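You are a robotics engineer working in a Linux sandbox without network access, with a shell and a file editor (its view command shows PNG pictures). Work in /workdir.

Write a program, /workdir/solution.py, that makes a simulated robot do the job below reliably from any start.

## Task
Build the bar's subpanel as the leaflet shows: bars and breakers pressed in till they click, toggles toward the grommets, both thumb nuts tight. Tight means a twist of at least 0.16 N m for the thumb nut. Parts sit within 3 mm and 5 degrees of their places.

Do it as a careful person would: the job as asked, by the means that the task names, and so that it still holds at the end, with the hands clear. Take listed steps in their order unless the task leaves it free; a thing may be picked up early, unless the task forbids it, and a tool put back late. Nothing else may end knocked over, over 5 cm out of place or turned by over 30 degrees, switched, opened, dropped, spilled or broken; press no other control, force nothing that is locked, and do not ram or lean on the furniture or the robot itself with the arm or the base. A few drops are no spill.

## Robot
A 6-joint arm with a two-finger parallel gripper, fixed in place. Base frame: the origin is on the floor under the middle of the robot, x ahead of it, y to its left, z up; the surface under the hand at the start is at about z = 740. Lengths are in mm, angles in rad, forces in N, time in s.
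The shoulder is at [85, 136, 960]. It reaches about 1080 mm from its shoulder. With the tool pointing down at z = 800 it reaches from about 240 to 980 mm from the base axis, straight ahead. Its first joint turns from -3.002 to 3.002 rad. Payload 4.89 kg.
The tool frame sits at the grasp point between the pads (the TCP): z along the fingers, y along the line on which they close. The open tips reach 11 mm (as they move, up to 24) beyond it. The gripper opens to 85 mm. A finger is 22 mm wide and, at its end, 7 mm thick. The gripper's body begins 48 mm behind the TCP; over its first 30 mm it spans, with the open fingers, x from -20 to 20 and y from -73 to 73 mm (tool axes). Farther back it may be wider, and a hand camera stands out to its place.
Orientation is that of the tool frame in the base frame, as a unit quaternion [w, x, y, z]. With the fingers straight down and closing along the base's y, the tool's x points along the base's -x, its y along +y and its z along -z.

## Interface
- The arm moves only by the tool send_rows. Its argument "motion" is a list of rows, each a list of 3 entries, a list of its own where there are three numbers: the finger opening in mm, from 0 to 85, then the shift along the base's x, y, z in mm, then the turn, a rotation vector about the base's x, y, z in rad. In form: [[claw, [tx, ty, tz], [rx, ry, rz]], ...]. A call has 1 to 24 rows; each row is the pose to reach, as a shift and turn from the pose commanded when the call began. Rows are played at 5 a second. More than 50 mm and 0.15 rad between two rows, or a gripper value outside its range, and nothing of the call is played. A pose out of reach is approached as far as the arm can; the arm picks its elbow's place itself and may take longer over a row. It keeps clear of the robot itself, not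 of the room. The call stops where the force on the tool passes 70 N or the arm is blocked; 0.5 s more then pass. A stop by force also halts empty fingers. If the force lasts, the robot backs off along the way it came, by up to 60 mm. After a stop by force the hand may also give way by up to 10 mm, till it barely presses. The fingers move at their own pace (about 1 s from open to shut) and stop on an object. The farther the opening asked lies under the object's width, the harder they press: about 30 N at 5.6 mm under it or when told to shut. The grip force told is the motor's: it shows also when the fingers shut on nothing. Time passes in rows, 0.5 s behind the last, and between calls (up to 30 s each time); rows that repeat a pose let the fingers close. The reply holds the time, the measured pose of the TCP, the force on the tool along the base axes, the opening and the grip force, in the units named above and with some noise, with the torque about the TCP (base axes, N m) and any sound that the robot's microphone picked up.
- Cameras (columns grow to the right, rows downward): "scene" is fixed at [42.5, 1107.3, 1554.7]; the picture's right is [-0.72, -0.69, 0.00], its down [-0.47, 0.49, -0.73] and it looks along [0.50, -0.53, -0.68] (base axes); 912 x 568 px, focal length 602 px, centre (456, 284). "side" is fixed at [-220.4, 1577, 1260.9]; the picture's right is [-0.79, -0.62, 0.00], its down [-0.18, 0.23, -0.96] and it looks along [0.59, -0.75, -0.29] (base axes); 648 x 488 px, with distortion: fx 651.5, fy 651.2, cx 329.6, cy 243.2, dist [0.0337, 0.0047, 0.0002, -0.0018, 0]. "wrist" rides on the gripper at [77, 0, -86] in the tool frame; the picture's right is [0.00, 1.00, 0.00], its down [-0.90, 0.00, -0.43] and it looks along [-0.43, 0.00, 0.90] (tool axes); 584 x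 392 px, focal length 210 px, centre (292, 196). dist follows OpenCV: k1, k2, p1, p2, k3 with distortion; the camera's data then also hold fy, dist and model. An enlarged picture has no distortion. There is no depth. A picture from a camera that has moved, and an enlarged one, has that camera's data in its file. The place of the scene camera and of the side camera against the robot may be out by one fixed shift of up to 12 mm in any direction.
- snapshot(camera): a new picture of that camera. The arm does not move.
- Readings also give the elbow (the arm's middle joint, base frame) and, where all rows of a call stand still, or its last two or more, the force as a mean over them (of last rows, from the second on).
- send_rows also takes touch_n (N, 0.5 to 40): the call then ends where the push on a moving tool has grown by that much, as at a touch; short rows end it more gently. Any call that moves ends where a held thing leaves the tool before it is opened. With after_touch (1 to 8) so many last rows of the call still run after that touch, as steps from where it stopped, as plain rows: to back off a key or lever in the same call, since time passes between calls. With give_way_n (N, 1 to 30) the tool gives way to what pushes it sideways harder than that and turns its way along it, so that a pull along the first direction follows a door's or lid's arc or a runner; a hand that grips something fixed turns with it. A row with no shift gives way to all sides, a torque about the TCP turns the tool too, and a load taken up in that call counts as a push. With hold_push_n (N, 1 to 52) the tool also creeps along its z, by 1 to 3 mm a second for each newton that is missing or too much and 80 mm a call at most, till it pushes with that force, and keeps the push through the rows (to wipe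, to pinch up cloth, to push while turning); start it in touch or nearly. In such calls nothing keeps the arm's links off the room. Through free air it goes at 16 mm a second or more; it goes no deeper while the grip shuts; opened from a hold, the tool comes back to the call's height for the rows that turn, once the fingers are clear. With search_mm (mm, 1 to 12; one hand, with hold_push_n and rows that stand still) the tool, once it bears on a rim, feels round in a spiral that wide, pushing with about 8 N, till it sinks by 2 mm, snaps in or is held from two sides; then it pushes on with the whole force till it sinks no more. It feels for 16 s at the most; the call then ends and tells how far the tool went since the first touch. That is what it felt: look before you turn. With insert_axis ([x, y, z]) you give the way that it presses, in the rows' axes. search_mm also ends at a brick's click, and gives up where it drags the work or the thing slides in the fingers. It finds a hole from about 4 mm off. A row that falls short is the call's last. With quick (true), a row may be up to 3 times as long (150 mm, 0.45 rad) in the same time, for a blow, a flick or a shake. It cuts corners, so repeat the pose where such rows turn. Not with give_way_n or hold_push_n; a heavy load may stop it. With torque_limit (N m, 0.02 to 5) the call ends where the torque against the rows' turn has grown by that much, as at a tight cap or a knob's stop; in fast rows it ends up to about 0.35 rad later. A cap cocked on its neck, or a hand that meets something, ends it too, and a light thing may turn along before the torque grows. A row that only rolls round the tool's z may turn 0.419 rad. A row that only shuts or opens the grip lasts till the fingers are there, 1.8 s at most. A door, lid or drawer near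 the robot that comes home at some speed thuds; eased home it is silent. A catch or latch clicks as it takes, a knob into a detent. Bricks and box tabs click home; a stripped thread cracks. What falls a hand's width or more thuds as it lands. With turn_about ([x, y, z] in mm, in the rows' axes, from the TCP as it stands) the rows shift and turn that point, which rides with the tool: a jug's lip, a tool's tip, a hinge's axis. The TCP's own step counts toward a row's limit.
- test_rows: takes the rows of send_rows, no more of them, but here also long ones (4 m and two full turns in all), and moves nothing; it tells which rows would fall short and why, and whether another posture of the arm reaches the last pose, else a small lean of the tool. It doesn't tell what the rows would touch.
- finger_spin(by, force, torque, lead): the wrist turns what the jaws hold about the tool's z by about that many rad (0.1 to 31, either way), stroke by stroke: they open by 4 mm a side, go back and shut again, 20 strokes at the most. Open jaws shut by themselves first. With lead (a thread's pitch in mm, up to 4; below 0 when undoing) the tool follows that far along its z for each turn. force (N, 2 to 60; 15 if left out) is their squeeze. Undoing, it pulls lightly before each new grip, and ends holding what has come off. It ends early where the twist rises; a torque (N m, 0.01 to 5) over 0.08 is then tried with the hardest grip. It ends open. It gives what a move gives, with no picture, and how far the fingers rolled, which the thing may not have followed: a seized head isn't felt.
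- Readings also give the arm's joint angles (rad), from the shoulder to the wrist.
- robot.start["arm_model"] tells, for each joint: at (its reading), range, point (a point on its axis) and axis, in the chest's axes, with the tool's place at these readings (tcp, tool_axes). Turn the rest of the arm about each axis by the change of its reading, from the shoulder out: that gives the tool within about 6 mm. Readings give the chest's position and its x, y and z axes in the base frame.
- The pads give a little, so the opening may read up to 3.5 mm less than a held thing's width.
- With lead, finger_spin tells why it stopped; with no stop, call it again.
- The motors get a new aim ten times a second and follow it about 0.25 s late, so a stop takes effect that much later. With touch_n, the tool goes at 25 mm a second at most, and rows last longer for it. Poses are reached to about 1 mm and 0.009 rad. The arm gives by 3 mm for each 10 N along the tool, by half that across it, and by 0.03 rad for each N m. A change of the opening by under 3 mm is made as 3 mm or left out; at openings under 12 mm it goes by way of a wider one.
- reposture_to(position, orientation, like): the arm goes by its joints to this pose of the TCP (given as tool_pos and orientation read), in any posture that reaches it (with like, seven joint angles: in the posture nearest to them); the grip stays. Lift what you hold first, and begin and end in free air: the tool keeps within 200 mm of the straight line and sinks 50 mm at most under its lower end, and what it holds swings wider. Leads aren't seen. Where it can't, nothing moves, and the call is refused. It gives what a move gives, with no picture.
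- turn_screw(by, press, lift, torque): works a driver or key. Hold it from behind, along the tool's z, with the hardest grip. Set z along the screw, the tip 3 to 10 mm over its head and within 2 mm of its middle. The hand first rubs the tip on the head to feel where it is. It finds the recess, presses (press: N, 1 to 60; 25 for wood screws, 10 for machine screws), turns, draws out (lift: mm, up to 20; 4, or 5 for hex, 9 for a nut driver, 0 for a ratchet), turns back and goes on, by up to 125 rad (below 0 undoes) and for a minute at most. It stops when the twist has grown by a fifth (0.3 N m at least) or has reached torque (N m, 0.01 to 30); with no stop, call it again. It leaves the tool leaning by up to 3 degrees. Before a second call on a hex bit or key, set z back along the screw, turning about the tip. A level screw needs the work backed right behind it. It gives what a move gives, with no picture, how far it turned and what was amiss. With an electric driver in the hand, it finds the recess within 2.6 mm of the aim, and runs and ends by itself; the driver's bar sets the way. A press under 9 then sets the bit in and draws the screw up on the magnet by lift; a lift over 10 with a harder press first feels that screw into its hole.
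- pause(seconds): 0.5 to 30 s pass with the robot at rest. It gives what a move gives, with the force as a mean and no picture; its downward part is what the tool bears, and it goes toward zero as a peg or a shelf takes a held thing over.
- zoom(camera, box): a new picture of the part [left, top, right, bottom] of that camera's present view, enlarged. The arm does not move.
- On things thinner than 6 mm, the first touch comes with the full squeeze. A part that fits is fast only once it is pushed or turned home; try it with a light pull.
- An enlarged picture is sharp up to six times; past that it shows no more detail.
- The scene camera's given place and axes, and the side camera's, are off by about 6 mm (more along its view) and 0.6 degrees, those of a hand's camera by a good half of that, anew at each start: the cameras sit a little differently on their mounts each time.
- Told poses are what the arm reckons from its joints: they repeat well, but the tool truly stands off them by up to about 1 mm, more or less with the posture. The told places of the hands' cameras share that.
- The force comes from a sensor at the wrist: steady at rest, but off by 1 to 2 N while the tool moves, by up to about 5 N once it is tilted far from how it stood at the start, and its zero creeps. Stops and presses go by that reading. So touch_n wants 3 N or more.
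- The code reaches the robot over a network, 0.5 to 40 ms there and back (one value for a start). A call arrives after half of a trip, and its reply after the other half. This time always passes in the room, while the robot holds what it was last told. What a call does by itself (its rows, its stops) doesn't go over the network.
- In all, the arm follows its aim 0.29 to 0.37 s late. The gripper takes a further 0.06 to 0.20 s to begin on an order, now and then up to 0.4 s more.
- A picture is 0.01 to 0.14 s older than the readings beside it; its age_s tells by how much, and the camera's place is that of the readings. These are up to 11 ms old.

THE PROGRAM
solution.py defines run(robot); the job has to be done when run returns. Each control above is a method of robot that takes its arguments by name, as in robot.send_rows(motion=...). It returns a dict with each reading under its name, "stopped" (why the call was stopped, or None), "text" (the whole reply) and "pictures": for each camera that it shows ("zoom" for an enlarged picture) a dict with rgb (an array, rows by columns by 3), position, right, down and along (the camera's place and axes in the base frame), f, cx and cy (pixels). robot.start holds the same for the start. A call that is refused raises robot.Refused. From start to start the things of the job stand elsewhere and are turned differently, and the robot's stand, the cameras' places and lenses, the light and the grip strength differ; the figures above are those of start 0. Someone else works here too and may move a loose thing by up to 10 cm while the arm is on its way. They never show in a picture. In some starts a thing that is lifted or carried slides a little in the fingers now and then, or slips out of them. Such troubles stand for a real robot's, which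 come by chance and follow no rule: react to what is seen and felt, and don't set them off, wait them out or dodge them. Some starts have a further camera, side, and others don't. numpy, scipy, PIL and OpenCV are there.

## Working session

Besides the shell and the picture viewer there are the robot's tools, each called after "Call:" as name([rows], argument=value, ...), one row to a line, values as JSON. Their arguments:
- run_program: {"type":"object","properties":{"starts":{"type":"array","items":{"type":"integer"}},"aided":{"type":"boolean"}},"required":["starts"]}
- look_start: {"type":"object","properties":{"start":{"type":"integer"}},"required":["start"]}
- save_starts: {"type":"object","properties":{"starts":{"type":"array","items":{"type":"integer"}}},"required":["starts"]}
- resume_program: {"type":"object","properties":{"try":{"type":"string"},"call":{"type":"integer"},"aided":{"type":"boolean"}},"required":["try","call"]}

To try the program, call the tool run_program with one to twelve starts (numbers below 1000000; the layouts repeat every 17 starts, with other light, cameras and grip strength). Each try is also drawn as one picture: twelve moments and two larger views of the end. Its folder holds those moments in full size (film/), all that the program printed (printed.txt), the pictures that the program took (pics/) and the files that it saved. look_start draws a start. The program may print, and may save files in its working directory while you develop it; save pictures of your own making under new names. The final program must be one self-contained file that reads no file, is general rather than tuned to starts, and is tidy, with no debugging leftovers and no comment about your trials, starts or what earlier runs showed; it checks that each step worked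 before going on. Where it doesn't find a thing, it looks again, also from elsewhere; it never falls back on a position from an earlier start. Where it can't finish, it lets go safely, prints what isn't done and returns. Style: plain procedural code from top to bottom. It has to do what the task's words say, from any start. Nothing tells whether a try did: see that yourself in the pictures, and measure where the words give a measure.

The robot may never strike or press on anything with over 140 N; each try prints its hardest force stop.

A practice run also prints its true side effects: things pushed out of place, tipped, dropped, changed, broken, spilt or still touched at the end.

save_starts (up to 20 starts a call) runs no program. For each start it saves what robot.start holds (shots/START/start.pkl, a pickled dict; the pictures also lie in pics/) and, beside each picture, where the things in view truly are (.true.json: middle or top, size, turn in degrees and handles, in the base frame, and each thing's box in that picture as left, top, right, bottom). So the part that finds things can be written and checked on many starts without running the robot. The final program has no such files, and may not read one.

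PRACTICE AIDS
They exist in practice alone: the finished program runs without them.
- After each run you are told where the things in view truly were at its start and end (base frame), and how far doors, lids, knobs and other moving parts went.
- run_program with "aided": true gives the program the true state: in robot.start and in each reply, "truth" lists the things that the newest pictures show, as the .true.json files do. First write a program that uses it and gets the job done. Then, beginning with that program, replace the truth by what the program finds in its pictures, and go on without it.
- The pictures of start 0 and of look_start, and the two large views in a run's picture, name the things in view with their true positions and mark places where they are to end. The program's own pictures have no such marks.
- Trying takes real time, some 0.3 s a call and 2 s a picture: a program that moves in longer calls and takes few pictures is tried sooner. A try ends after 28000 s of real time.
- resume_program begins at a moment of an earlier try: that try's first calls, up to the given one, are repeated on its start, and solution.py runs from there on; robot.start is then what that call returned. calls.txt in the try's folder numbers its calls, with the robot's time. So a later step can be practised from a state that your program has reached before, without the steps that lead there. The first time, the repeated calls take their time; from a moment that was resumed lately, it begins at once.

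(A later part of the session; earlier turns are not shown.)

```bash
cd /workdir; cat src/f_arm.py src/g_travel.py src/h_survey.py
```

```text
# ---------------------------------------------------------------- the arm


def measure_arm(start):
    """Takes the lengths of the links and the joints' ranges from the robot's own model."""
    model = start["arm_model"]
    used = [0, 1, 3, 4, 5, 6]
    points = np.array(model["point"])[used] + start["chest position"]
    axes = unit(np.array(model["axis"])[used])

    def apart(a, b, axis):
        return np.linalg.norm(np.cross(b - a, axis))

    S.base = np.array([*points[0, :2], points[1, 2]])
    S.upper_arm, S.forearm = apart(points[1], points[2], axes[1]), apart(points[2], points[3], axes[1])
    S.wrist_side = (points[4] - points[0]) @ axes[1]
    S.wrist_offset = apart(points[4], points[5], axes[5])
    S.hand_length = (np.add(model["tcp"], start["chest position"]) - points[4]) @ axes[5]
    S.limits = np.array(model["range"])[used] + [0.1, -0.1]
    S.limits[2, 0] = 0.12
    S.limits[4] = [0.45, 2.42]  # folded further, the hand comes too near the forearm


def wrist_axes(position, z):
    """For a TCP and a tool's z: the wrist's middle, the shoulder's axis and the middle wrist joint's axis."""
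    wrist = position - S.hand_length * z
    out = wrist - S.base
    swing = np.arctan2(out[..., 1], out[..., 0]) - np.arcsin(np.minimum(1, S.wrist_side / np.hypot(out[..., 0], out[..., 1])))
    shoulder = np.stack([-np.sin(swing), np.cos(swing), 0 * swing], -1)
    return wrist, shoulder, unit(np.cross(z, shoulder))


def solve_arm(poses):
    """The joint angles at these poses, by how far each is out of reach (mm), and points along the arm."""
    z = poses[..., :3, 2]
    wrist, shoulder, link = wrist_axes(poses[..., :3, 3], z)
    ahead = np.cross(shoulder, UP)
    knuckle = wrist - S.wrist_offset * link
    out, rise = ((knuckle - S.base) * ahead).sum(-1), knuckle[..., 2] - S.base[2]
    a, b = S.upper_arm, S.forearm
    bend = np.arccos(np.clip((out ** 2 + rise ** 2 - a * a - b * b) / (2 * a * b), -1, 1))
    lift = np.arctan2(out, rise) - np.arctan2(b * np.sin(bend), a + b * np.cos(bend))
    pitch = np.arctan2(-link[..., 2], (link * ahead).sum(-1))
    roll = np.arctan2((poses[..., :3, 1] * link).sum(-1), -(poses[..., :3, 0] * link).sum(-1))
    joints = np.stack([np.arctan2(ahead[..., 1], ahead[..., 0]), lift, bend, lift + bend - pitch,
                       np.arccos(np.clip((z * shoulder).sum(-1), -1, 1)), roll], -1)
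    longest = np.sqrt(a * a + b * b + 2 * a * b * np.cos(S.limits[2, 0] + 0.01))
    beyond = out - np.sqrt(np.maximum(longest ** 2 - rise ** 2, 0))
    elbow = S.base + a * (np.sin(lift)[..., None] * ahead + np.cos(lift)[..., None] * UP)
    side = S.wrist_side * shoulder
    chain = [(poses[..., :3, 3] - 140 * z, wrist - 25 * z, 5), (wrist, knuckle - 20 * link, 4),
             (knuckle, knuckle - 1.15 * side, 5), (knuckle - side, elbow, 11), (elbow + side, S.base + side, 8)]
    spheres = [p + (q - p) * t for p, q, count in chain for t in np.linspace(0, 1, count)]
    return joints, beyond, np.stack(spheres, -2)


def reachable(poses, spare=0.0):
    joints, beyond, spheres = solve_arm(poses)
    off_base = np.linalg.norm(spheres[..., :5, :2] - S.base[:2], axis=-1).min(-1) > 280
    return ((joints >= S.limits[:, 0]) & (joints <= S.limits[:, 1])).all(-1) & (beyond <= -spare + 0.5) & off_base


def tool_poses(positions, z, rolls):
    """Tool poses from TCPs, directions of the fingers and angles of the last joint."""
    link = wrist_axes(positions, z)[2]
    x = -link * np.cos(rolls)[..., None] - np.cross(z, link) * np.sin(rolls)[..., None]
    poses = np.tile(np.eye(4), rolls.shape + (1, 1))
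    poses[..., :3, :] = np.stack([x, np.cross(z, x), z, positions], -1)
    return poses


def pulled_in(poses):
    """The poses, each drawn toward the shoulder as far as the arm needs to reach it."""
    poses = np.array(poses)
    joints, beyond, _ = solve_arm(poses)
    poses[..., 0, 3] -= np.maximum(beyond, 0) * np.cos(joints[..., 0])
    poses[..., 1, 3] -= np.maximum(beyond, 0) * np.sin(joints[..., 0])
    return poses


def line(A, B, count):
    """count poses from A (left out) straight to B."""
    t = np.arange(1, count + 1)[:, None] / count
    poses = np.tile(np.eye(4), (count, 1, 1))
    poses[:, :3, :3] = Rotation.from_rotvec(t * turn_of(B[:3, :3] @ A[:3, :3].T)).as_matrix() @ A[:3, :3]
    poses[:, :3, 3] = A[:3, 3] + t * (B[:3, 3] - A[:3, 3])
    return poses


def rows_needed(A, B, step):
    return int(max(1, np.ceil(np.linalg.norm(B[:3, 3] - A[:3, 3]) / step), np.ceil(angle_between(A, B) / 7)))


def swing(A, B, step):
    """Poses from A (left out) to B round the robot's base, with the last joint kept in its range."""
    ends = np.array([A, B])
    out = ends[:, :3, 3] - S.base
    polar = np.column_stack([np.hypot(out[:, 0], out[:, 1]), np.arctan2(out[:, 1], out[:, 0]), ends[:, 2, 3],
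                             solve_arm(ends)[0][:, 5], ends[:, :3, 2]])
    t = np.linspace(0, 1, 121)
    mixed = polar[0] + t[:, None] * (polar[1] - polar[0])
    positions = np.column_stack([S.base[0] + mixed[:, 0] * np.cos(mixed[:, 1]), S.base[1] + mixed[:, 0] * np.sin(mixed[:, 1]), mixed[:, 2]])
    poses = tool_poses(positions, unit(mixed[:, 4:]), mixed[:, 3])
    turns = Rotation.from_matrix(poses[1:, :3, :3] @ poses[:-1, :3, :3].transpose(0, 2, 1)).magnitude()
    effort = np.maximum(np.linalg.norm(np.diff(positions, axis=0), axis=1) / step, turns / 0.115) + 1e-6
    effort = np.concatenate([[0], np.cumsum(effort)])
    chosen = np.searchsorted(effort, np.linspace(0, effort[-1], int(np.ceil(effort[-1])) + 1)[1:])
    return poses[np.minimum(chosen, 120)]


def note(reply):
    """Takes in the readings of a reply."""
    w, x, y, z = reply["orientation"]
    S.tool = frame(Rotation.from_quat([x, y, z, w]).as_matrix(), reply["tool_pos"])
    S.reply = reply
    S.force = np.array(reply.get("mean force", reply["ft_force"]), float)
    S.clicked |= any(sound in str(reply.get("heard")) for sound in ("snap", "click"))
    if "heard" in reply.get("text", ""): say("HEARD", reply.get("heard"))  #D
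    if "leant" in reply.get("text", "") or "hardest press" in reply.get("text", "") and not S.__dict__.get("leant"): S.leant = True; say("LEANT", S.tool[:3, 3], reply["joint angles"], [l for l in reply["text"].split("\n") if "leant" in l or "hardest" in l])  #D
    return reply


def holds():
    return abs(S.reply["finger_gap"] - S.held["width"] + 1) < 3.5 and S.reply["finger_force"] > 5


def send(poses, gap=None, **options):
    """One call of rows through these poses; the rows count from where the tool now stands."""
    S.gap = S.gap if gap is None else float(np.clip(gap, 0, 85))
    rows = [[S.gap, (T[:3, 3] - S.tool[:3, 3]).tolist(), turn_of(T[:3, :3] @ S.tool[:3, :3].T).tolist()] for T in poses]
    reply = note(S.robot.send_rows(motion=rows, **options))
    if S.held is not None and ("left the tool" in str(reply["stopped"]) or not holds()):
        raise Trouble("the " + S.held["kind"] + " slipped out of the fingers")
    return reply


def follow(poses, gap=None):
    """Goes through the poses in free air and comes to rest at the last."""
    poses = list(poses) + [poses[-1]]
    while poses:
        rows = []
        while poses and len(rows) < 22:
            last = rows[-1] if rows else S.tool
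            rows.append(line(last, poses[0], rows_needed(last, poses[0], 48))[0])
            if np.allclose(rows[-1], poses[0], atol=1e-6):
                poses.pop(0)
        reply = send(rows, gap)
        if reply["stopped"]:
            raise Trouble("a move was stopped: " + str(reply["stopped"]))
        if np.linalg.norm(S.tool[:3, 3] - rows[-1][:3, 3]) > 25 or angle_between(S.tool, rows[-1]) > 8:
            raise Trouble("the arm did not get where it was sent")


def settle(T, within=0.3):
    """Takes out what is left between the tool and the pose T."""
    for _ in range(3):
        if np.linalg.norm(S.tool[:3, 3] - T[:3, 3]) < within and angle_between(S.tool, T) < within:
            return
        follow([T])


def slide(T, step=25, gap=None):
    follow(line(S.tool, T, rows_needed(S.tool, T, step)), gap)
# ---------------------------------------------------------------- getting about without touching anything

DOWN = np.diag([-1.0, 1.0, -1.0])
ARM_RADII = np.repeat([50, 58, 68, 72, 78], [5, 4, 5, 11, 8])  # from the hand to the shoulder, with room to spare


def others(*without):
    return [t for t in S.things if not any(t is other for other in without)]


def obstacles(*without):
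    """The boxes of everything known on the bench, but for the given things."""
    return np.vstack([S.boards, S.clutter, thing_boxes(others(*without))])


def blockers_of(*without):
    """The boxes that can hide something from the camera."""
    return np.vstack([S.boards, thing_boxes(others(*without))])


def clearance(poses, gap, world, load=NO_BOXES, limit=15):
    """At each pose, the least distance (up to limit) from the hand, its load and the arm to the world."""
    poses = np.asarray(poses)
    hand = hand_boxes(gap)
    spheres = solve_arm(poses)[2]
    least = least_gaps(poses, np.vstack([hand, load]), world, limit)
    least = np.minimum(least, lowest(placed(hand[2:], poses)).min(1) - S.bench)
    least = np.minimum(least, (spheres[..., 2] - ARM_RADII).min(1) - S.bench)
    tall = world[2 * world[:, 2] - lowest(world) > (spheres[..., 2] - ARM_RADII).min() - limit]
    if len(tall):
        least = np.minimum(least, (room_around(spheres.reshape(-1, 3), tall).reshape(len(poses), -1) - ARM_RADII).min(1))
    return least


def raised(T, by):
    return pulled_in(shifted(T, by * UP))


def route(A, B, gap, world, load=NO_BOXES, step=45):
    """The lowest way from A to B that stays clear: up, round the base, and down. None if there is none."""
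    wanted = np.minimum(10, clearance([A, B], gap, world, load) - 1.5)
    for extra in (0, 25, 55, 90, 130, 180, 240, 320):
        level = max(A[2, 3], B[2, 3]) + extra
        top_a, top_b = raised(A, level - A[2, 3]), raised(B, level - B[2, 3])
        across = pulled_in(swing(top_a, top_b, 15))
        rise, sink = line(A, top_a, rows_needed(A, top_a, 20)), line(top_b, B, rows_needed(top_b, B, 20))
        if not reachable(across).all() or clearance(across, gap, world, load).min() < min(10, wanted.min() + extra / 4):
            continue
        if all(clearance(leg, gap, world, load).min() >= least for leg, least in zip((rise, sink), wanted)):
            return [*line(A, top_a, rows_needed(A, top_a, step)), *pulled_in(swing(top_a, top_b, step)),
                    *line(top_b, B, rows_needed(top_b, B, step))]
    return None


def load_boxes():
    return NO_BOXES if S.held is None else boxes_of(KINDS[S.held["kind"]]["solids"], S.held["in hand"])


def travel(T, gap=None):
    """Takes the hand, with what it holds, to the pose T."""
    world, load = obstacles(S.held), load_boxes()
    width = max(S.gap, gap or 0) if S.held is None else S.held["width"]
    way = route(S.tool, T, width, world, load, 45 if S.held is None else 32)
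    if way is None:
        raise Trouble("no clear way for the hand")
    follow(way, gap)


# ---------------------------------------------------------------- taking pictures


def make_view(picture):
    u, _, vt = np.linalg.svd(np.stack([picture["right"], picture["down"], picture["along"]], 1))
    told = frame(u @ vt, picture["position"] - S.camera_shift)
    tone = cv2.GaussianBlur(np.sqrt(picture["rgb"].astype(np.float32) / 255 + 0.02), (0, 0), 0.8)
    return dict(told=told, pose=nudged(told, S.camera_error), f=picture["f"], rgb=picture["rgb"], tone=tone,
                centre=np.array([picture["cx"], picture["cy"]]) - 0.5, tool=S.tool,
                hand=placed(hand_boxes(S.reply["finger_gap"]), S.tool))


def look(points=None, margin=0):
    """A picture from the hand's camera, enlarged onto the points and margin mm around them."""
    height, width = S.lens["rgb"].shape[:2]
    box = [0, 0, width, height]
    if points is not None:
        now = dict(S.lens, pose=S.tool @ S.mount)
        points = np.atleast_2d(points)
        depth = np.maximum(apply(inv(now["pose"]), points)[:, 2:], 30)
        pixels, pad = project(now, points), margin * now["f"] / depth
        low, high = (pixels - pad).min(0), (pixels + pad).max(0)
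        half = np.array([width, height]) / 2 * np.clip(((high - low) / [width, height]).max(), 1 / 6, 1)
        middle = np.clip((low + high) / 2, half, [width, height] - half)
        box = np.rint([*(middle - half), *(middle + half)]).astype(int).tolist()
    return make_view(S.robot.zoom(camera="wrist", box=box)["pictures"]["zoom"])


def viewpoint(target, distance, facing, slant):
    """The tool pose whose camera looks along the heading facing, slant degrees off the plumb line, at the target."""
    R = rot("z", facing) @ rot("y", 13 - slant) @ DOWN
    sight = rot("z", facing) @ rot("y", -slant) @ -UP
    return frame(R, target - distance * sight - R @ S.mount[:3, 3])


def arrives(way):
    """Follows a way, and tells whether the arm got to its end; near its own stand it may decline."""
    try:
        follow(way)
    except Trouble as trouble:  #D
        say("NOT ARRIVED", trouble, way[-1][:3, 3], S.tool[:3, 3], solve_arm(way[-1])[0], S.reply["joint angles"], S.reply["text"][-200:].replace("\n", "|")); return False  #D
    except Trouble:
        return False
    return True


def go_look(target, distance, facings, slants=(13, 26, 40, 52)):
    """Takes the camera to the first of these views of the target that is within reach and clear."""
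    poses = np.array([viewpoint(target, distance, facing, slant) for slant in slants for facing in facings])
    poses = poses[reachable(poses, 5)]
    world = obstacles()
    for T in poses:
        way = clearance([T], S.gap, world)[0] > 12 and route(S.tool, T, S.gap, world)
        if way and arrives(way):
            return True
    return False


def outward(point):
    return heading(point - S.base)
# ---------------------------------------------------------------- finding the enclosure


def ground_grid(centre, reach, step):
    points = square(reach, step)
    side = int(round(np.sqrt(len(points))))
    return points.reshape(side, side, 3) + [centre[0], centre[1], S.bench]


def strip_poses(view, centre):
    """The likeliest poses of the enclosure, told by its long copper strip on the black platform."""
    ground = ground_grid(centre, 600, 4)
    pixels = project(view, ground + 12 * UP)
    copper, dark = painted(view, COPPER, pixels), painted(view, BLACK, pixels)
    found = []
    for a in range(0, 360, 4):
        x, y, _ = (square(100, 4) @ rot("z", a)).T.reshape(3, 51, 51)
        score = 1.0
        for image, low, high in ((copper, 11, 29), (dark, -34, 6), (dark, 33, 45)):
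            band = (np.abs(x) < 86) & (y > low) & (y < high)
            score = score * cv2.filter2D(image, -1, band / band.sum())
        found.append((score.max(), frame(rot("z", a), ground.reshape(-1, 3)[score.argmax()])))
    peaks = [f for k, f in enumerate(found) if f[0] >= max(found[k - 1][0], found[(k + 1) % len(found)][0])]
    return [T for score, T in sorted(peaks, key=lambda f: -f[0])[:4] if score > 0.1]


def match_lengthwise(view, poses):
    """The enclosure's best pose along the length of these; its row of like stabs makes several look right."""
    return max((refine([view], "enclosure", T @ frame(None, [x, 0, 0]), height=5) for T in poses for x in range(-72, 73, 12)),
               key=lambda f: f[1])


def find_enclosure():
    """Looks down from high up, first where the scene camera points and then all round."""
    scene = S.robot.start["pictures"]["scene"]
    hint = scene["position"] + scene["along"] * (S.bench - scene["position"][2]) / scene["along"][2]
    for turn in (0, 25, -25, 60, -60, 100, -100):
        facing = outward(hint) + turn
        target = np.array([*(S.base + rot("z", facing) @ [740, 0, 0])[:2], S.bench])
        if not go_look(target, 560, [facing]):
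            continue
        for rough in strip_poses(look(target, 400), target):
            close = look(rough[:3, 3], 190)
            found = search([close], "enclosure", rough[:3, 3], 70, KINDS["enclosure"]["usual"], 4)
            T, quality = match_lengthwise(close, [P for _, P in found])
            say("enclosure", quality)  #D
            if quality > 0.45:
                return T
    raise Trouble("the enclosure was not found")


def calibrate(views, T):
    """Finds the hand camera's error on its mount, together with the enclosure's pose, from views of it."""
    kind = KINDS["enclosure"]
    prior = np.diag(1 / np.array([20, 20, 1, 0.002, 0.002, 0.1, 3, 3, 3, 0.005, 0.005, 0.005]) ** 2)
    T = frame(rot("z", heading(T[:3, 0])), [*T[:2, 3], S.bench])
    state = np.concatenate([np.zeros(6), S.camera_error])

    def errors_at(x, seen):
        return np.concatenate([edge_errors(dict(v, pose=nudged(v["told"], x[6:])), nudged(T, x[:6]), t) for v, t in seen])

    # Each view is first matched by itself, since together they disagree by the camera's error.
    singles = [refine([v], "enclosure", search_near([v], "enclosure", T, 12), height=4)[0] for v in views]
    for window in (1.0, 1.5, 1.0, 0.7):
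        seen = [(v, terms) for v, P in zip(views, singles) for terms in [edge_terms(v, kind, P, window, NO_BOXES)] if terms]
        terms = [np.concatenate([t[k] for _, t in seen]) for k in range(5)]
        for width in (10, 3, 1.5, window, window):
            errors = errors_at(state, seen)
            J = np.array([errors_at(state + d, seen) - errors for d in 1e-5 * np.eye(12)]).T / 1e-5
            weights = edge_weights(terms, errors, width) / 10
            state = state - np.linalg.solve(J.T @ (J * weights[:, None]) + prior, J.T @ (weights * errors) + prior @ state)
        S.camera_error = state[6:]
        singles = [nudged(T, state[:6])] * len(views)
        for v in views:
            v["pose"] = nudged(v["told"], S.camera_error)
    return singles[0]


def search_near(views, name, T, reach, blockers=NO_BOXES):
    """The best pose within reach of T that is turned as T is."""
    step = max(1.5, reach / 6)
    shifts = square(reach, step)
    scores = np.mean([likeness(v, name, [T], shifts, step, blockers) for v in views], 0)
    return shifted(T, shifts[scores.argmax()])
```

```bash
cd /workdir; cat src/i_parts.py src/j_overview.py
```

```text
# ---------------------------------------------------------------- finding the parts

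SURE, LIKELY = 0.58, 0.44


def best_views(views, point, radius, blockers, count):
    """The views that show a ring round the point most fully and most nearly from above."""
    ring = point + radius * np.array([rot("z", a)[0] for a in range(0, 360, 45)] + [0 * UP])
    merits = [np.mean(in_picture(v, project(v, ring)) & ~hidden(v, ring, blockers)) ** 3
              * unit(v["pose"][:3, 3] - point)[2] ** 2 * np.sqrt(v["f"] / np.linalg.norm(v["pose"][:3, 3] - point)) for v in views]
    return [views[k] for k in np.argsort(merits)[::-1][:count] if merits[k] > 0.4 * max(merits) > 0]


def identify(views, name, spot, reach, blockers, rests):
    """The likeliest pose of the kind near a spot on the bench, as a thing; None if nothing there is like it."""
    kind = KINDS[name]
    views = best_views(views, spot + 20 * UP, (1.1 if name == "cover" else 0.7) * kind["radius"], blockers, 2)
    rough = search(views[:1], name, spot, reach, rests, blockers=blockers) if views else []
    fine = [refine(views, name, T, blockers) for score, T in rough[:3] if score > max(0.2, 0.85 * rough[0][0])]
    return max((dict(kind=name, pose=T, quality=quality, placed=False) for T, quality in fine),
               key=lambda t: t["quality"], default=None)


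def without_pins(boxes):
    """Studs, pegs and stabs may reach into a part's holes and slots."""
    return boxes[boxes[:, 3:6].max(1) > 12]


def overlaps(thing, boxes):
    return least_gaps(thing["pose"][None], boxes_of(KINDS[thing["kind"]]["solids"], frame()), without_pins(boxes), 0)[0] < -4


def sightings(views, name, count, blockers, rests):
    """The things of the kind that show in the views, best first; the search ends once count of them are sure."""
    kind = KINDS[name]
    spots = []
    for view in views:
        if name == "cover" or view["f"] > 1.2 * S.lens["f"]:
            centre = on_level(view, np.array(view["rgb"].shape[1::-1]) / 2, S.bench)
            spots += likely_spots(view, name, ground_grid(centre, 300, 2), grown(blockers, 2))
    found, tried = [], []
    for _, spot in sorted(spots, key=lambda s: -s[0]):
        if len(tried) > 10 + 3 * count or sum(t["quality"] > SURE for t in found) >= count:
            break
        if any(np.linalg.norm(spot - other) < min(30, 0.6 * kind["radius"]) for other in tried):
            continue
        tried.append(spot)
        thing = identify(views, name, spot, 110 if name == "cover" else 0.75 * kind["radius"], blockers, rests)
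        if thing and thing["quality"] > 0.3 and not overlaps(thing, blockers):
            rivals = [t for t in found if overlaps(thing, thing_boxes([t]))]
            if all(t["quality"] < thing["quality"] for t in rivals):
                found = [t for t in found if not any(t is rival for rival in rivals)] + [thing]
    return sorted(found, key=lambda t: -t["quality"])


def yellowness(views, thing):
    """How much more yellow than the bench a thing's middle looks; this tells brass from silver."""
    points = apply(thing["pose"], KINDS[thing["kind"]]["middle"] + square(3, 1.5) + [15, 0, 0])
    shares = []
    for view in best_views(views, middle_of(thing), 30, blockers_of(thing), 5):
        colour = sample(view["rgb"], project(view, points)).mean(0) / np.percentile(view["rgb"], 85, axis=(0, 1))
        shares.append(1 - colour[2] / colour[0])
    return np.mean(shares or [0])


# ---------------------------------------------------------------- finding what else stands on the bench


def depth_points(view, partners):
    """Points on the view's edges, each at the height at which the partner views agree with it best."""
    def reduced(v):
        lens = np.array([[v["f"], 0, v["centre"][0] - 0.25], [0, v["f"], v["centre"][1] - 0.25], [0, 0, 1.5]]) / 1.5
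        return cv2.resize(v["tone"].mean(2), None, fx=1 / 1.5, fy=1 / 1.5, interpolation=cv2.INTER_AREA), lens

    def local_mean(image):
        return cv2.blur(image, (5, 5))

    grey, lens = reduced(view)
    mean = local_mean(grey)
    spread = local_mean(grey * grey) - mean * mean
    eye, to_ray = view["pose"][:3, 3], view["pose"][:3, :3] @ np.linalg.inv(lens)
    drops = 1 / np.linspace(1 / (eye[2] - S.bench - 290), 1 / (eye[2] + 20), 150)
    v, u = np.nonzero(cv2.Canny((grey * 250).astype(np.uint8), 20, 50))
    votes = np.zeros((len(drops), len(u)), np.float32)
    for partner in partners:
        image, other_lens = reduced(partner)
        for k, drop in enumerate(drops):
            warp = other_lens @ partner["pose"][:3, :3].T @ (drop * to_ray - np.outer(eye - partner["pose"][:3, 3], to_ray[2]))
            seen = cv2.warpPerspective(image, warp, grey.shape[::-1], flags=cv2.INTER_LINEAR | cv2.WARP_INVERSE_MAP)
            level = local_mean(seen)
            agreement = 2 * (local_mean(seen * grey) - level * mean) / (local_mean(seen * seen) - level * level + spread + 2e-5)
            votes[k] += cv2.blur(np.maximum(agreement * (np.abs(level - mean) < 0.15), 0) ** 2, (3, 3))[v, u]
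    best = votes.argmax(0)
    rival = np.where(np.abs(np.arange(len(drops))[:, None] - best) > 8, votes, 0).max(0)
    rays = np.column_stack([u, v, np.ones(len(u))]) @ to_ray.T
    points = eye - rays * (drops[best] / rays[:, 2])[:, None]
    points = points[(votes.max(0) > np.maximum(1.4, rival + 0.3)) & (rays[:, 2] < -0.3)]
    points = points[(points[:, 2] > S.bench + 9) & (points[:, 2] < S.bench + 285)]
    return points[~hidden(view, points, grown(view["hand"], 3))]


def find_boards(points):
    """The boxes of the leaflets that lean on their stands, from the points that lie on them."""
    boards, lean = [NO_BOXES], np.tan(np.radians(27))
    normals = np.array([rot("z", a)[:2, 1] for a in range(360)])
    while True:
        tall = points[points[:, 2] > S.bench + 80]
        feet = (tall[:, :2] @ normal - (tall[:, 2] - S.bench) * lean for normal in normals)
        votes = np.array([np.histogram(foot, 1000, (-2000, 2000))[0] for foot in feet])
        votes = ndimage.uniform_filter1d(votes * 3.0, 3, axis=1)
        turn, cell = np.unravel_index(votes.argmax(), votes.shape)
        if votes.max() < 200:
            return np.vstack(boards)
        T = frame(rot("z", turn), [*(normals[turn] * (cell * 4 - 1998)), S.bench])
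        local = apply(inv(T), points)
        along = np.sort(local[(np.abs(local[:, 1] - local[:, 2] * lean) < 7) & (local[:, 2] > 60), 0])
        first = (np.searchsorted(along, along + 425) - np.arange(len(along))).argmax()
        low, high = np.percentile(along[(along >= along[first]) & (along < along[first] + 425)], [0.5, 99.5])
        # What was not seen of its width is most likely at the end that is far from the work.
        work = apply(inv(T), S.box["pose"][:3, 3])[0]
        span = [end + s * np.clip(420 - (high - low), 5, 70 if s * (end - work) > 0 else 25) for s, end in ((-1, low), (1, high))]
        boards += [boxes_of([block(span, (0, 299), (-40, 2), NOTHING)], T @ frame(rot("x", 63))),
                   boxes_of([block(span, (100, 200), (0, 170), NOTHING)], T)]
        points = points[room_around(points, np.vstack(boards)) > 18]


def columns(points):
    """Boxes that stand on the bench and reach up to the points, wherever these make up a body of some size."""
    cells, cell_of, counts = np.unique(np.floor(points[:, :2] / 10).astype(int), axis=0, return_inverse=True, return_counts=True)
    solids, taken = [], []
    for k in np.flatnonzero(counts >= 6):
        inside = points[cell_of.ravel() == k]
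        top = np.sort(inside[:, 2])[-3]
        if (inside[:, 2] > top - 12).sum() >= 6:
            solids.append(block(*np.percentile(inside[:, :2], [10, 90], axis=0).T + [-1.5, 1.5], (S.bench, top + 2), NOTHING))
            taken.append(cells[k] - cells.min(0))
    if not solids:
        return NO_BOXES
    solids, at = np.array(solids), tuple(np.transpose(taken))
    grid = np.zeros(np.ptp(cells, axis=0) + 1, bool)
    grid[at] = True
    body = ndimage.label(grid, np.ones((3, 3)))[0][at]
    return boxes_of(solids[np.bincount(body, solids[:, 5] > 15)[body] >= 8], frame())
# ---------------------------------------------------------------- the first look round

NEAR_TILES = [(x, -170) for x in range(-400, 401, 200)] + [(x, 50) for x in range(400, -401, -200)]
FAR_TILES = [(-600, 50), (-600, -170), (-300, -390), (0, -390), (300, -390), (600, -170), (600, 50), (400, 270), (-400, 270)]


def begin(robot):
    S.robot, S.clicked = robot, False
    note(robot.start)
    measure_arm(robot.start)
    S.gap, S.held, S.things, S.bench, S.camera_error = 85.0, None, [], 740.0, np.zeros(6)
    S.camera_shift = robot.start["pictures"]["wrist"]["position"] - apply(S.tool, CAMERA)
    S.lens = make_view(robot.start["pictures"]["wrist"])
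    S.mount = inv(S.tool) @ S.lens["pose"]
    # Till the bench has been surveyed, the hand keeps out of the whole layer in which things may stand.
    layer = [block((330, 1500), 1500, (0, 275), NOTHING)]
    S.clutter = np.vstack([boxes_of(layer, frame(rot("z", a), [*S.base[:2], S.bench])) for a in range(0, 360, 45)])
    S.boards, S.chance, S.variety = NO_BOXES, np.random.default_rng(0), 0.0


def survey_enclosure():
    slide(raised(S.tool, max(0, S.bench + 380 - S.tool[2, 3])), 45)
    T = find_enclosure()
    middle, views = apply(T, [0, 0, 30]), []
    for turn, distance, slants in ((0, 410, (13, 26, 40)), (-110, 410, (13, 2, -10, -22)), (110, 410, (13, 2, -10, -22)),
                                   (0, 470, (42, 50))):
        if go_look(middle, distance, [outward(middle) + turn, outward(middle) + 0.7 * turn], slants):
            views.append(look(middle, 135))
    if not views:
        raise Trouble("the enclosure could not be seen from close by")
    S.box = dict(kind="enclosure", pose=calibrate(views, match_lengthwise(views[0], [T])[0]), placed=True)
    S.things, S.bench = [S.box], S.box["pose"][2, 3]
    return views


def calibrate_closely(views):
    """Betters the camera's calibration by views from close over the enclosure, between which only the last joint turns."""
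    middle = apply(S.box["pose"], [0, -15, 30])
    for T in tool_poses(np.tile(middle + 95 * UP, (3, 1)), np.tile(-UP, (3, 1)), np.array([-2.0, 0.0, 2.0])):
        way = reachable(T, 2) and clearance([T], S.gap, obstacles())[0] > 12 and route(S.tool, T, S.gap, obstacles())
        if way and arrives(way):
            views.append(look(middle, 110))
    old, before = S.box["pose"], S.camera_error  #D
    S.box["pose"] = calibrate(views, S.box["pose"])
    S.bench = S.box["pose"][2, 3]
    say("closely", len(views), step_of(old, S.box["pose"], np.eye(3), np.zeros(3)), before * [1, 1, 1, 57, 57, 57], S.camera_error * [1, 1, 1, 57, 57, 57])  #D


def look_over(spot):
    """From high above a spot: an enlarged and a whole picture, and whole ones from two places close by."""
    if not any(go_look(spot, distance, [outward(spot)]) for distance in (440, 520, 620)):
        return []
    views, start = [look(spot, 170), look()], S.tool
    for aside in ([0, 60, 0], [-60, 0, 0]):
        T = pulled_in(shifted(start, rot("z", outward(spot)) @ aside))
        if reachable(T) and clearance([T], S.gap, obstacles())[0] > 5:
            slide(T, 45)
            views.append(look())
    return views


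def closer_look(thing):
    """Looks at a doubtful thing from right above and fits it anew."""
    middle = middle_of(thing)
    if any(go_look(middle, distance, [outward(middle)]) for distance in (400, 480, 600)):
        kind = KINDS[thing["kind"]]
        again = identify([look(middle, 1.2 * kind["radius"] + 20)], thing["kind"], np.array([*middle[:2], S.bench]),
                         10 + kind["radius"] / 4, blockers_of(thing), kind["usual"] + kind["unusual"])
        say("closer", thing["kind"], thing["quality"], again and again["quality"])  #D
        thing.update(again or dict(quality=0))


def find_parts(views):
    """Adds the parts that are still missing, as far as the views show them; tells whether all are there."""
    for name, kind in KINDS.items():
        missing = sum(step[0] == name for step in STEPS) - sum(t["kind"] == name for t in others(S.box))
        if missing > 0:
            found = sightings(views, name, missing, blockers_of(), kind["usual"])[:missing + 2]
            if sum(t["quality"] > SURE for t in found) < missing:
                for thing in found:
                    if thing["quality"] <= SURE:
                        closer_look(thing)
            for thing in sorted(found, key=lambda t: -t["quality"])[:missing]:
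                if thing["quality"] > LIKELY and not overlaps(thing, blockers_of()):
                    S.things.append(thing)
            say("found", name, [t["quality"] for t in found])  #D
    return len(S.things) == len(STEPS) + 1


def survey():
    """Finds the enclosure, the parts, what else stands about, and the stretch of bench that is sure to be there."""
    enclosure_views = survey_enclosure()
    views, points = [], np.zeros((0, 3))
    for tiles in (NEAR_TILES, FAR_TILES, NEAR_TILES):
        groups = [group for x, y in tiles for group in [look_over(apply(S.box["pose"], [x, y, 0]))] if group]
        S.groups = groups  #D
        views += [view for group in groups for view in group[:2]]
        for group in groups:
            nearest = sorted((g[1] for g in groups), key=lambda v: np.linalg.norm(v["pose"][:3, 3] - group[1]["pose"][:3, 3]))
            points = np.vstack([points, depth_points(group[1], group[2:] + nearest[1:4])])
        S.boards = find_boards(points)
        if find_parts(views):
            break
    else:
        raise Trouble("not all parts were found")
    bars = sorted((t for t in S.things if t["kind"] == "bar"), key=lambda t: yellowness(views, t))
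    S.things = others(*bars) + bars
    cover = next(t for t in S.things if t["kind"] == "cover")
    hulls = [boxes_of([block(115, 80, (-20, 110), NOTHING)], t["pose"]) for t in (S.box, cover)]
    for boxes, margin in ((np.vstack([S.boards] + hulls), 18), (thing_boxes(S.things), 8)):
        points = points[room_around(points, boxes) > margin]
    S.clutter = np.vstack([columns(points), boxes_of([block(100, 75, (-12, -2), NOTHING)], cover["pose"])])
    corners = apply(S.box["pose"], [[x, y, 0] for x in (-115, 115) for y in (-80, 80)])
    S.free_bench = cv2.convexHull(np.array([middle_of(t) for t in S.things] + list(corners), np.float32)[:, :2].copy())
    calibrate_closely(enclosure_views)
    S.first_views = enclosure_views[:3]
```

```bash
cd /workdir; cat src/k_plan.py src/l_hands.py
```

```text
# ---------------------------------------------------------------- choosing how to take a part and where to put it

SAFE_HEIGHT = 74  # no loose part stands higher


def open_gap(width):
    return min(85.0, width + 11)


def way_up(closing, up=UP):
    """The direction nearest to up in which fingers that close along this line can come and go."""
    return unit(up - (closing @ up)[..., None] * closing)


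def hold_of(grip, z, tips):
    """For fingers along z with their tips at these offsets from the grip's centre: the share of a full hold, and its lever."""
    axis, (i, j) = grip["axis"], [k for k in range(3) if k != grip["axis"]]
    face = np.zeros((81, 3))
    face[:, [i, j]] = square(4, 1)[:, :2] / 4.5 * grip["half"][[i, j]]
    behind, aside = (((tips[:, None] - face) * way[..., None, :]).sum(-1) for way in (z, np.cross(np.eye(3)[axis], z)))
    touch = (behind > 0) & (behind < 30) & (np.abs(aside) < 11)
    area = 4 * grip["half"][i] * grip["half"][j]
    lever = np.linalg.norm(touch @ face / (touch.sum(1, keepdims=True) + 1e-9), axis=1)
    return np.minimum(1, touch.mean(1) * area / min(area, 330)), lever


def pad_choices(grip, z, floors):
    """Places of the finger tips for fingers that point along z, with how well they hold, best first."""
    axis = grip["axis"]
    x = np.cross(np.eye(3)[axis], z)
    offsets = square(np.linalg.norm(np.delete(grip["half"], axis)) + 3, 1.5)
    tips = offsets[:, :1] * z + offsets[:, 1:2] * x
    for up, level in floors:
        tips = tips[(tips + grip["centre"]) @ up - 11 * abs(x @ up) - (grip["width"] / 2 + 12) * abs(up[axis]) >= level]
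    share, lever = hold_of(grip, z, tips)
    merit = np.sqrt(share) - lever / 80 - np.abs(tips @ x) / 150 - np.abs(tips @ z) / 400
    order = np.argsort(-merit)
    order = order[share[order] > 0.22][:40]
    return grip["centre"] + tips[order], merit[order]


def grasps_of(name, ups, fitting):
    """The kind's grasps that work with each of these directions of the part up: (grip, tool in the part's frame, merit)."""
    kind = KINDS[name]
    key = (fitting, *np.round(np.ravel(ups) * 30).astype(int))
    if key in kind["grasps"]:
        return kind["grasps"][key]
    own, found = boxes_of(kind["solids"], frame()), []
    bottoms = [-resting(kind["solids"], np.array([up, up, up]))[2, 3] for up in ups]
    for grip in kind["grips"]:
        if (fitting and not grip["fits"]) or abs(ups[0][grip["axis"]]) > 0.72 or abs(ups[1][grip["axis"]]) > 0.15:
            continue
        floors = [(ups[0], bottoms[0] + 1.4), (ups[1], bottoms[1] + (-1.8 if name == "bar" and not fitting else 2))]
        floors += [(UP, grip["floor"])] if grip["floor"] else []
        closing = np.eye(3)[grip["axis"]]
        for angle in np.arange(0, 360, 7.5):
            z = rot("xyz"[grip["axis"]], angle) @ np.roll(closing, 1)
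            lean = max(np.degrees(np.arccos(np.clip(-z @ up, -1, 1))) for up in ups)
            if lean > (31 if fitting else 69):
                continue
            tips, merits = pad_choices(grip, z, floors)
            for y in (closing, -closing) if len(tips) else ():
                R = np.column_stack([np.cross(y, z), y, z])
                tools = np.array([frame(R, tip - z * tip_reach(grip["width"])) for tip in tips])
                free = least_gaps(tools, hand_boxes(grip["width"] + 2.4), own, 1)
                for lift in [0 * UP] + [way_up(closing, up) * height for up in ups for height in (12, 30)]:
                    free = np.minimum(free, least_gaps(frame(None, lift) @ tools, hand_boxes(open_gap(grip["width"])), own, 1))
                chosen = []
                for k in np.flatnonzero(free > 0.75):
                    if len(chosen) < 2 and np.linalg.norm(tips[chosen] - tips[k], axis=1).min(initial=9) > 4:
                        chosen.append(k)
                found += [(grip, tools[k], merits[k] + grip["liking"] - lean / (40 if fitting else 150)) for k in chosen]
    if kind["alike"] > 2 and min(abs(up[2]) for up in ups) > 0.99:
        found = [(grip, frame(rot("z", a)) @ tool, merit) for grip, tool, merit in found for a in range(0, 180, 30)]
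    kind["grasps"][key] = found
    return found


def room_for(tools, widths, world, lifts=(0, 14, 32, 60)):
    """The hand's clearance on its way down to each of the tool poses; far below zero for those out of reach."""
    room = np.where(reachable(tools, 2), 15.0, -99.0)
    for width in np.unique(widths):
        for lift in lifts:
            live = np.flatnonzero((widths == width) & (room > 0))
            if len(live):
                poses = tools[live]
                poses[:, :3, 3] += lift * way_up(poses[:, :3, 1])
                poses = pulled_in(poses)
                room[live] = np.minimum(room[live], np.where(reachable(poses), clearance(poses, width, world), -99))
    return room


def ease(tools, room, least):
    """A merit for tool poses with this much room: clear of things, and not at the end of the arm's ranges."""
    joints, beyond, _ = solve_arm(tools)
    slack = np.minimum(joints - S.limits[:, 0], S.limits[:, 1] - joints)[:, [0, 3, 4, 5]].min(1)
    merit = np.sqrt(np.clip(room, 0, 12) / 12) + np.minimum(slack, 0.4) / 2 + np.minimum(-beyond, 20) / 100
    return np.where(room >= least, merit + S.chance.uniform(0, S.variety + 1e-6, len(room)), -np.inf)


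def pick_choices(thing, pose, up, fitting, world):
    """The grasps with which the thing can be taken at this pose and turned that way up, best first."""
    grasps = grasps_of(thing["kind"], [pose[2, :3], up], fitting)
    if not grasps:
        return []
    tools = pose @ np.array([g[1] for g in grasps])
    gaps = np.array([open_gap(g[0]["width"]) for g in grasps])
    merits = ease(tools, room_for(tools, gaps, world), 3) + [g[2] for g in grasps]
    return [dict(thing=thing, grasp=grasps[k][1], skew=frame(), width=grasps[k][0]["width"], gap=gaps[k], merit=merits[k])
            for k in np.argsort(-merits) if merits[k] > -np.inf]


def trial_grasps(grip, trials):
    """Grasps from rows of: angle about the closing line, side of the camera, depth and side offset of the tips, two skews.

    Gives the tool in the part's frame, the turn that the shutting pads give the part, and the share of a full hold.
    """
    closing = np.eye(3)[grip["axis"]]
    z = Rotation.from_rotvec(trials[:, :1] * closing).apply(np.roll(closing, 1))
    y = np.sign(trials[:, 1:2]) * closing
    x = np.cross(y, z)
    tips = trials[:, 2:3] * z + trials[:, 3:4] * x
    grasps, skews = np.tile(np.eye(4), (2, len(trials), 1, 1))
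    grasps[:, :3] = np.stack([x, y, z, grip["centre"] + tips - z * tip_reach(grip["width"])], -1)
    skews[:, :3, :3] = Rotation.from_rotvec(trials[:, 4:5] * x + trials[:, 5:] * z).as_matrix()
    skews[:, :3, 3] = grip["centre"] - skews[:, :3, :3] @ grip["centre"]
    return grasps, skews, hold_of(grip, z, tips)[0]


def narrow_picks(thing, world):
    """For a part in a tight corner: each grip's grasp with the most room, sought among shallow and slightly skew ones too."""
    own, picks = boxes_of(KINDS[thing["kind"]]["solids"], frame()), []
    for grip in KINDS[thing["kind"]]["grips"]:
        width, gap, reach = grip["width"], min(85, grip["width"] + 7), np.delete(grip["half"], grip["axis"]).max() + 6
        span = np.array([np.pi, 1, reach, reach, 0.15, 0.15])
        trials, best = S.chance.uniform(-span, span, (4000, 6)), None
        for spread in 0.75 ** np.arange(8):
            grasps, skews, share = trial_grasps(grip, trials)
            tools = thing["pose"] @ skews @ grasps
            live = np.flatnonzero((tools[:, 2, 2] < -0.4) & (np.abs(tools[:, 2, 1]) < 0.72) & (share > 0.22))
            live = live[lowest(placed(hand_boxes(width)[:2], tools[live])).min(1) > S.bench + 1.4]
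            for poses, opening in ((grasps, width + 2.4), (skews @ grasps, gap)):
                live = live[least_gaps(poses[live], hand_boxes(opening), own, 1.5) > 0.75 + 0.7 * (opening == gap)] if len(live) else live
            if not len(live):
                break
            room = room_for(tools[live], np.full(len(live), gap), world)
            merits = np.minimum(room, 4) + 4 * np.sqrt(share[live]) - 6 * np.linalg.norm(trials[live, 4:], axis=1)
            k = merits.argmax()
            if room[k] > 0.8:
                best = dict(thing=thing, grasp=grasps[live[k]], skew=skews[live[k]], width=width, gap=gap, merit=merits[k] / 4)
            leaders = trials[live[np.argsort(-merits)[:20]]]
            steps = S.chance.normal(size=(12 * len(leaders), 6)) * spread * [0.1, 0, 2, 2, 0.05, 0.05]
            trials = np.clip(np.vstack([leaders, np.repeat(leaders, 12, 0) + steps]), -span - [9, 0, 0, 0, 0, 0], span + [9, 0, 0, 0, 0, 0])
        picks += [best] if best else []
    return picks


def plan_fitting(thing, pose, place, world):
    """The best way to take the upright thing at this pose to its place in the enclosure."""
    kind = KINDS[thing["kind"]]
    picks = pick_choices(thing, pose, UP, True, world)[:60] if pose[2, 2] > 0.85 else []
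    moves = [dict(pick, place=frame(rot("z", a), place)) for pick in picks for a in np.arange(kind["alike"]) * 360 / kind["alike"]]
    if not moves:
        return None
    tools = S.box["pose"] @ np.array([m["place"] @ m["grasp"] for m in moves])
    room = room_for(tools, np.array([min(85, m["width"] + 6) for m in moves]), world)
    room[~reachable(frame(None, kind["hover"] * UP) @ tools, 3)] = -99
    merits = ease(tools, room, 0.5) + [m["merit"] for m in moves]
    return moves[merits.argmax()] if merits.max() > -np.inf else None


def free_spots(thing, world, shunned=None):
    """A few spots on the bench with much room round them, well within reach."""
    points = ground_grid(S.box["pose"][:3, 3], 700, 12).reshape(-1, 3)
    points = points[[cv2.pointPolygonTest(S.free_bench, p[:2].tolist(), True) > 8 for p in points]]
    room = room_around(points + 8 * UP, world) - (0.75 if thing["kind"] != "cover" else 0.85) * KINDS[thing["kind"]]["radius"]
    radius = np.linalg.norm((points - S.base)[:, :2], axis=1)
    merit = np.minimum(room, 60) - np.maximum(radius - 720, 0) / 5 - np.maximum(450 - radius, 0) / 5
    merit[room < 8] = -np.inf
    if shunned is not None:
        merit[np.linalg.norm((points - shunned)[:, :2], axis=1) < 150] = -np.inf
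    spots = []
    while len(spots) < 6 and merit.max() > -np.inf:
        spots.append(points[merit.argmax()])
        merit[np.linalg.norm(points - spots[-1], axis=1) < 45] = -np.inf
    return spots


def plan_settings(thing, pose, rest, world, shunned=None):
    """Ways to take the thing at this pose and set it down on the bench in this rest, best first."""
    picks = pick_choices(thing, pose, rest[2, :3], False, world)
    return settings_for(thing, picks[:4] + picks[4::1 + len(picks) // 8], rest, world, shunned)


def settings_for(thing, picks, rest, world, shunned=None):
    """Ways to set the thing down in this rest when it is held in one of these ways, best first."""
    spots = free_spots(thing, world, shunned) if picks else []
    moves = [dict(pick, down=frame(rot("z", a), spot) @ rest) for pick in picks for spot in spots for a in range(0, 360, 20)]
    if not moves:
        return []
    tools = np.array([m["down"] @ m["grasp"] for m in moves])
    room = room_for(tools, np.array([open_gap(m["width"]) for m in moves]), world, (0, 25))
    around = least_gaps(np.array([m["down"] for m in moves]), boxes_of(KINDS[thing["kind"]]["solids"], frame()), world, 40)
    merits = ease(tools, np.minimum(room, around - 4), 4) + [m["merit"] for m in moves] + around / 100
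    return [moves[k] for k in np.argsort(-merits) if merits[k] > -np.inf]


def rests_from(thing, pose):
    """The ways in which the thing may be set down: upright, or as it lies, or on a side."""
    kind = KINDS[thing["kind"]]
    rests = [resting(kind["solids"], (rest @ frame(rot("z", a)))[:3, :3])
             for rest in [frame()] + kind["usual"] + kind["unusual"] for a in (0, 180)[:kind["alike"]]]
    rests = [rests[0], max(rests, key=lambda r: r[2, :3] @ pose[2, :3])] + rests[:(1 + len(kind["usual"])) * min(2, kind["alike"])]
    return [r for k, r in enumerate(rests) if all(r[2, :3] @ earlier[2, :3] < 0.98 for earlier in rests[:k])]


def plan_moves(thing, pose, place, world, stops):
    """The first move of a way to the thing's place with so many stops on the bench; None if there is none."""
    if stops == 0:
        return plan_fitting(thing, pose, place, world)
    for rest in rests_from(thing, pose)[:1 if stops == 1 else None]:
        moves = plan_settings(thing, pose, rest, world)
        for move in moves[:3] + moves[3::1 + len(moves) // 8]:
            if plan_moves(thing, move["down"], place, world, stops - 1):
                return move
    return None


def plan_fetching(thing, world, shunned=None):
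    """A move that gets the thing out of a tight corner and onto a free spot; None if there is none."""
    picks = narrow_picks(thing, world)
    for rest in rests_from(thing, thing["pose"]):
        level = [pick for pick in picks if abs(rest[2, :3] @ pick["grasp"][:3, 1]) < 0.2 and rest[2, :3] @ pick["grasp"][:3, 2] < -0.35]
        moves = settings_for(thing, level, rest, world, shunned)
        if moves:
            return moves[0]
    return None


def plan_directly(thing, place, world):
    """The first move of the shortest way to the thing's place with roomy grasps; None if there is none."""
    return next((move for stops in range(3) for move in [plan_moves(thing, thing["pose"], place, world, stops)] if move), None)


def moves_away(thing, shunned):
    """A few moves that take the thing to different spots, none of them near the shunned one."""
    world, spots = obstacles(thing), np.zeros((0, 3))
    for rest in rests_from(thing, thing["pose"])[1::-1]:
        for move in plan_settings(thing, thing["pose"], rest, world, shunned):
            if len(spots) < 3 and np.linalg.norm(spots - move["down"][:3, 3], axis=1).min(initial=99) > 60:
                spots = np.vstack([spots, move["down"][:3, 3]])
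                yield move
    if not len(spots):
        yield from filter(None, [plan_fetching(thing, world, shunned)])


def plan_clearing(thing, planner):
    """A move that takes a loose neighbour away so that the planner finds a way for the thing; None if there is none."""
    loose = [t for t in others(thing) if not t["placed"] and t["kind"] != "cover"]
    loose = sorted(loose, key=lambda t: np.linalg.norm(middle_of(t) - middle_of(thing)))[:4]
    for group in [[t] for t in loose] + [loose[:count] for count in range(2, len(loose) + 1)]:
        world = obstacles(thing, *group)
        for neighbour in group if planner(world) else ():
            for move in moves_away(neighbour, middle_of(thing)):
                if planner(np.vstack([world, thing_boxes([dict(neighbour, pose=move["down"])])])):
                    return move
    return None


def plan(candidates, place):
    """The next move toward getting one of these parts to its place; narrow grasps come last."""
    for stops in range(3):
        for thing in candidates:
            move = plan_moves(thing, thing["pose"], place, obstacles(thing), stops)
            if move:
                return move
    for thing in candidates:
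        move = (plan_clearing(thing, lambda world: plan_directly(thing, place, world)) or plan_fetching(thing, obstacles(thing))
                or plan_clearing(thing, lambda world: narrow_picks(thing, world)))
        if move:
            return move
    raise Trouble("there is no room to take the " + candidates[0]["kind"])
# ---------------------------------------------------------------- taking parts and setting them down


def hover_over(T, gap, load=NO_BOXES):
    """The pose over T at which the hand and its load pass above every loose part."""
    rise = max(30, S.bench + SAFE_HEIGHT - lowest(placed(np.vstack([hand_boxes(gap), load]), T)).min())
    return pulled_in(shifted(T, rise * way_up(T[:3, 1])))


def feel_down(T, force, step):
    """Goes straight toward T till the push has grown by force; tells whether it met something."""
    count = min(24, rows_needed(S.tool, T, step))
    return bool(send(line(S.tool, T, count), touch_n=force)["stopped"])


def push(force):
    """Bears down with this force for a moment."""
    send([S.tool] * 6, hold_push_n=force, insert_axis=[0, 0, -1])


def set_gap(gap):
    send([S.tool], gap)


def measure_held(view):
    """Fits the held part in a picture, and so learns how it sits between the fingers; small changes are the likelier."""
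    thing, best = S.held, (0, None)
    starts = [(turn, x, y, z) for turn in (0, -12, 12, -25, 25) for x in (0, -6, 6) for z in (0, 6) for y in (0, -1.5, 1.5)[:1 if x or z else 3]]
    for turn, x, y, z in starts:
        start = S.tool @ frame(rot("y", turn), [x, y, z]) @ thing["in hand"]
        T, quality, _ = fit([view], thing["kind"], start, [4, 2.5, 1.5, 0.9, 0.7], (5, 1.5, 5, 1, 10, 1), axes=S.tool[:3, :3])
        best = max(best, (quality - angle_between(T, S.tool @ thing["in hand"]) / 400, T), key=lambda f: f[0])
        if best[0] > 0.8:
            break
    say("held", best[0], step_of(thing["in hand"], inv(S.tool) @ best[1], np.eye(3), KINDS[thing["kind"]]["middle"]))  #D
    shot(view, (thing["kind"], best[1]))  #D
    if best[0] < 0.35:
        raise Trouble("the " + thing["kind"] + " does not sit well in the fingers")
    thing["in hand"] = inv(S.tool) @ best[1]


def held_middle():
    return apply(S.tool @ S.held["in hand"], KINDS[S.held["kind"]]["middle"])


def top_verdict(view, name, T, blockers):
    """1 if the top of a bar or grommet is where the pose has it, -1 if another face is there, 0 if that does not show.

    A bar's top is the face with the screws, a grommet's the one without a groove.
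    """
    height = 15 if name == "bar" else 29
    x, y = np.meshgrid(np.arange(-10, 10.1, 0.4), [-5, -1, 0, 1, 5])
    points = apply(T, np.stack([x, y, np.full(x.shape, height)], -1))
    pixels = project(view, points)
    facing = unit(view["pose"][:3, 3] - points[2, 25]) @ T[:3, 2]
    if facing < (0.3 if name == "bar" else 0.5) or not in_picture(view, pixels).all() or hidden(view, points[2], blockers).any():
        return 0
    green = sample(view["tone"], pixels)[..., 1] ** 2
    middle = green[1:4].mean(0)
    if name == "bar":
        return 1 if np.abs(middle[4:] + middle[:-4] - 2 * middle[2:-2]).mean() > 0.08 * middle.mean() else -1
    return 1 if middle.mean() > 0.92 * green[::4].mean() else -1


def turned_right(view, thing):
    """A bar or grommet looks much alike when it is turned over; gives the one of its poses that suits the view."""
    name, height = thing["kind"], 7.1 if thing["kind"] == "bar" else 14.5
    turns = {"bar": (0, 180), "grommet": (0, 180, 90, -90)}.get(name)
    if not turns:
        return thing["pose"]
    twins = [thing["pose"] @ frame(rot("y", a), height * UP) @ frame(None, -height * UP) for a in turns]
    return max(twins, key=lambda T: top_verdict(view, name, T, blockers_of(thing)))


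def check_from_above(move):
    """Goes over the part and measures it there; tells whether it can be taken as planned."""
    thing, kind = move["thing"], KINDS[move["thing"]["kind"]]
    S.spot = middle_of(thing)
    travel(hover_over(thing["pose"] @ move["skew"] @ move["grasp"], move["gap"]), move["gap"])
    view = look(middle_of(thing), kind["radius"] + 22)
    T, quality = refine([view], thing["kind"], thing["pose"], blockers_of(thing), height=0.6)
    say("take", thing["kind"], move["width"], quality, step_of(thing["pose"], T, np.eye(3), kind["middle"]), "lean", np.degrees(np.arccos(-S.tool[2, 2])), "narrow" * int(move["gap"] < open_gap(move["width"])))  #D
    shot(view, (thing["kind"], T))  #D
    if quality < (LIKELY if thing.pop("doubted", False) else 0.54):
        thing.update(pose=None, doubted=True)
        raise Trouble("the " + thing["kind"] + " is not where it was")
    thing["pose"] = T
    twin = turned_right(view, thing)
    if angle_between(T, twin) > 45:
        say("TWIN", T[2, :3], twin[2, :3])  #D
        thing["pose"] = refine([view], thing["kind"], twin, blockers_of(thing), height=3)[0]
        return False
    return room_for((T @ move["skew"] @ move["grasp"])[None], np.array([move["gap"]]), obstacles(thing))[0] > 0.3


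def take(move):
    """Grips the part under the hand and lifts it."""
    thing, width, gap = move["thing"], move["width"], move["gap"]
    gripped = thing["pose"] @ move["skew"]
    target = gripped @ move["grasp"]
    slide(hover_over(target, gap))
    if feel_down(target, 6, 5) and np.linalg.norm(S.tool[:3, 3] - target[:3, 3]) > 3:
        raise Trouble("the fingers met something beside the " + thing["kind"])
    settle(target, 0.6)
    set_gap(0)
    thing.update({"in hand": inv(S.tool) @ gripped, "width": width, "refusals": 0, "mishaps": 0})
    S.held, S.clicked = thing, False
    say("shut", S.reply["finger_gap"], S.reply["finger_force"], S.force)  #D
    if not holds():
        release(gap)
        raise Trouble("the fingers missed the " + thing["kind"])
    slide(raised(S.tool, 10), 5)
    slide(hover_over(target, width, load_boxes()), 15)


def release(gap):
    """Opens the fingers and leaves the part where it is."""
    thing, S.held = S.held, None
    thing["pose"] = S.tool @ thing["in hand"]
    set_gap(gap)


def draw_back(height):
    slide(raised(S.tool, 12), 6)
    slide(raised(S.tool, height - 12), 20)


def set_down(move):
    """Stands the held part on the bench at the planned pose and draws the hand away."""
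    thing, width = move["thing"], move["width"]
    S.spot = move["down"][:3, 3]
    travel(hover_over(move["down"] @ inv(thing["in hand"]), width, load_boxes()))
    careful = thing["mishaps"] < 3
    if careful:
        measure_held(look(held_middle(), min(KINDS[thing["kind"]]["radius"] + 12, 110)))
    target = move["down"] @ inv(thing["in hand"])
    target = shifted(target, max(0, S.bench - lowest(placed(hand_boxes(width), target)).min()) * UP)
    if room_for(target[None], np.array([open_gap(width)]), obstacles(thing))[0] < 0:
        raise Trouble("the " + thing["kind"] + " has shifted too far in the fingers")
    slide(hover_over(target, width, load_boxes()))
    met = feel_down(shifted(target, 4 * UP), 6, 5) or feel_down(shifted(target, -3 * UP), 3, 0.7)
    say("down", met, S.tool[2, 3] - target[2, 3], S.force, S.reply["finger_gap"])  #D
    if careful and S.tool[2, 3] > target[2, 3] + 7:
        raise Trouble("the " + thing["kind"] + " met something before it reached the bench")
    release(open_gap(width))
    thing["pose"] = move["down"]
    draw_back(hover_over(target, S.gap)[2, 3] - target[2, 3])
```

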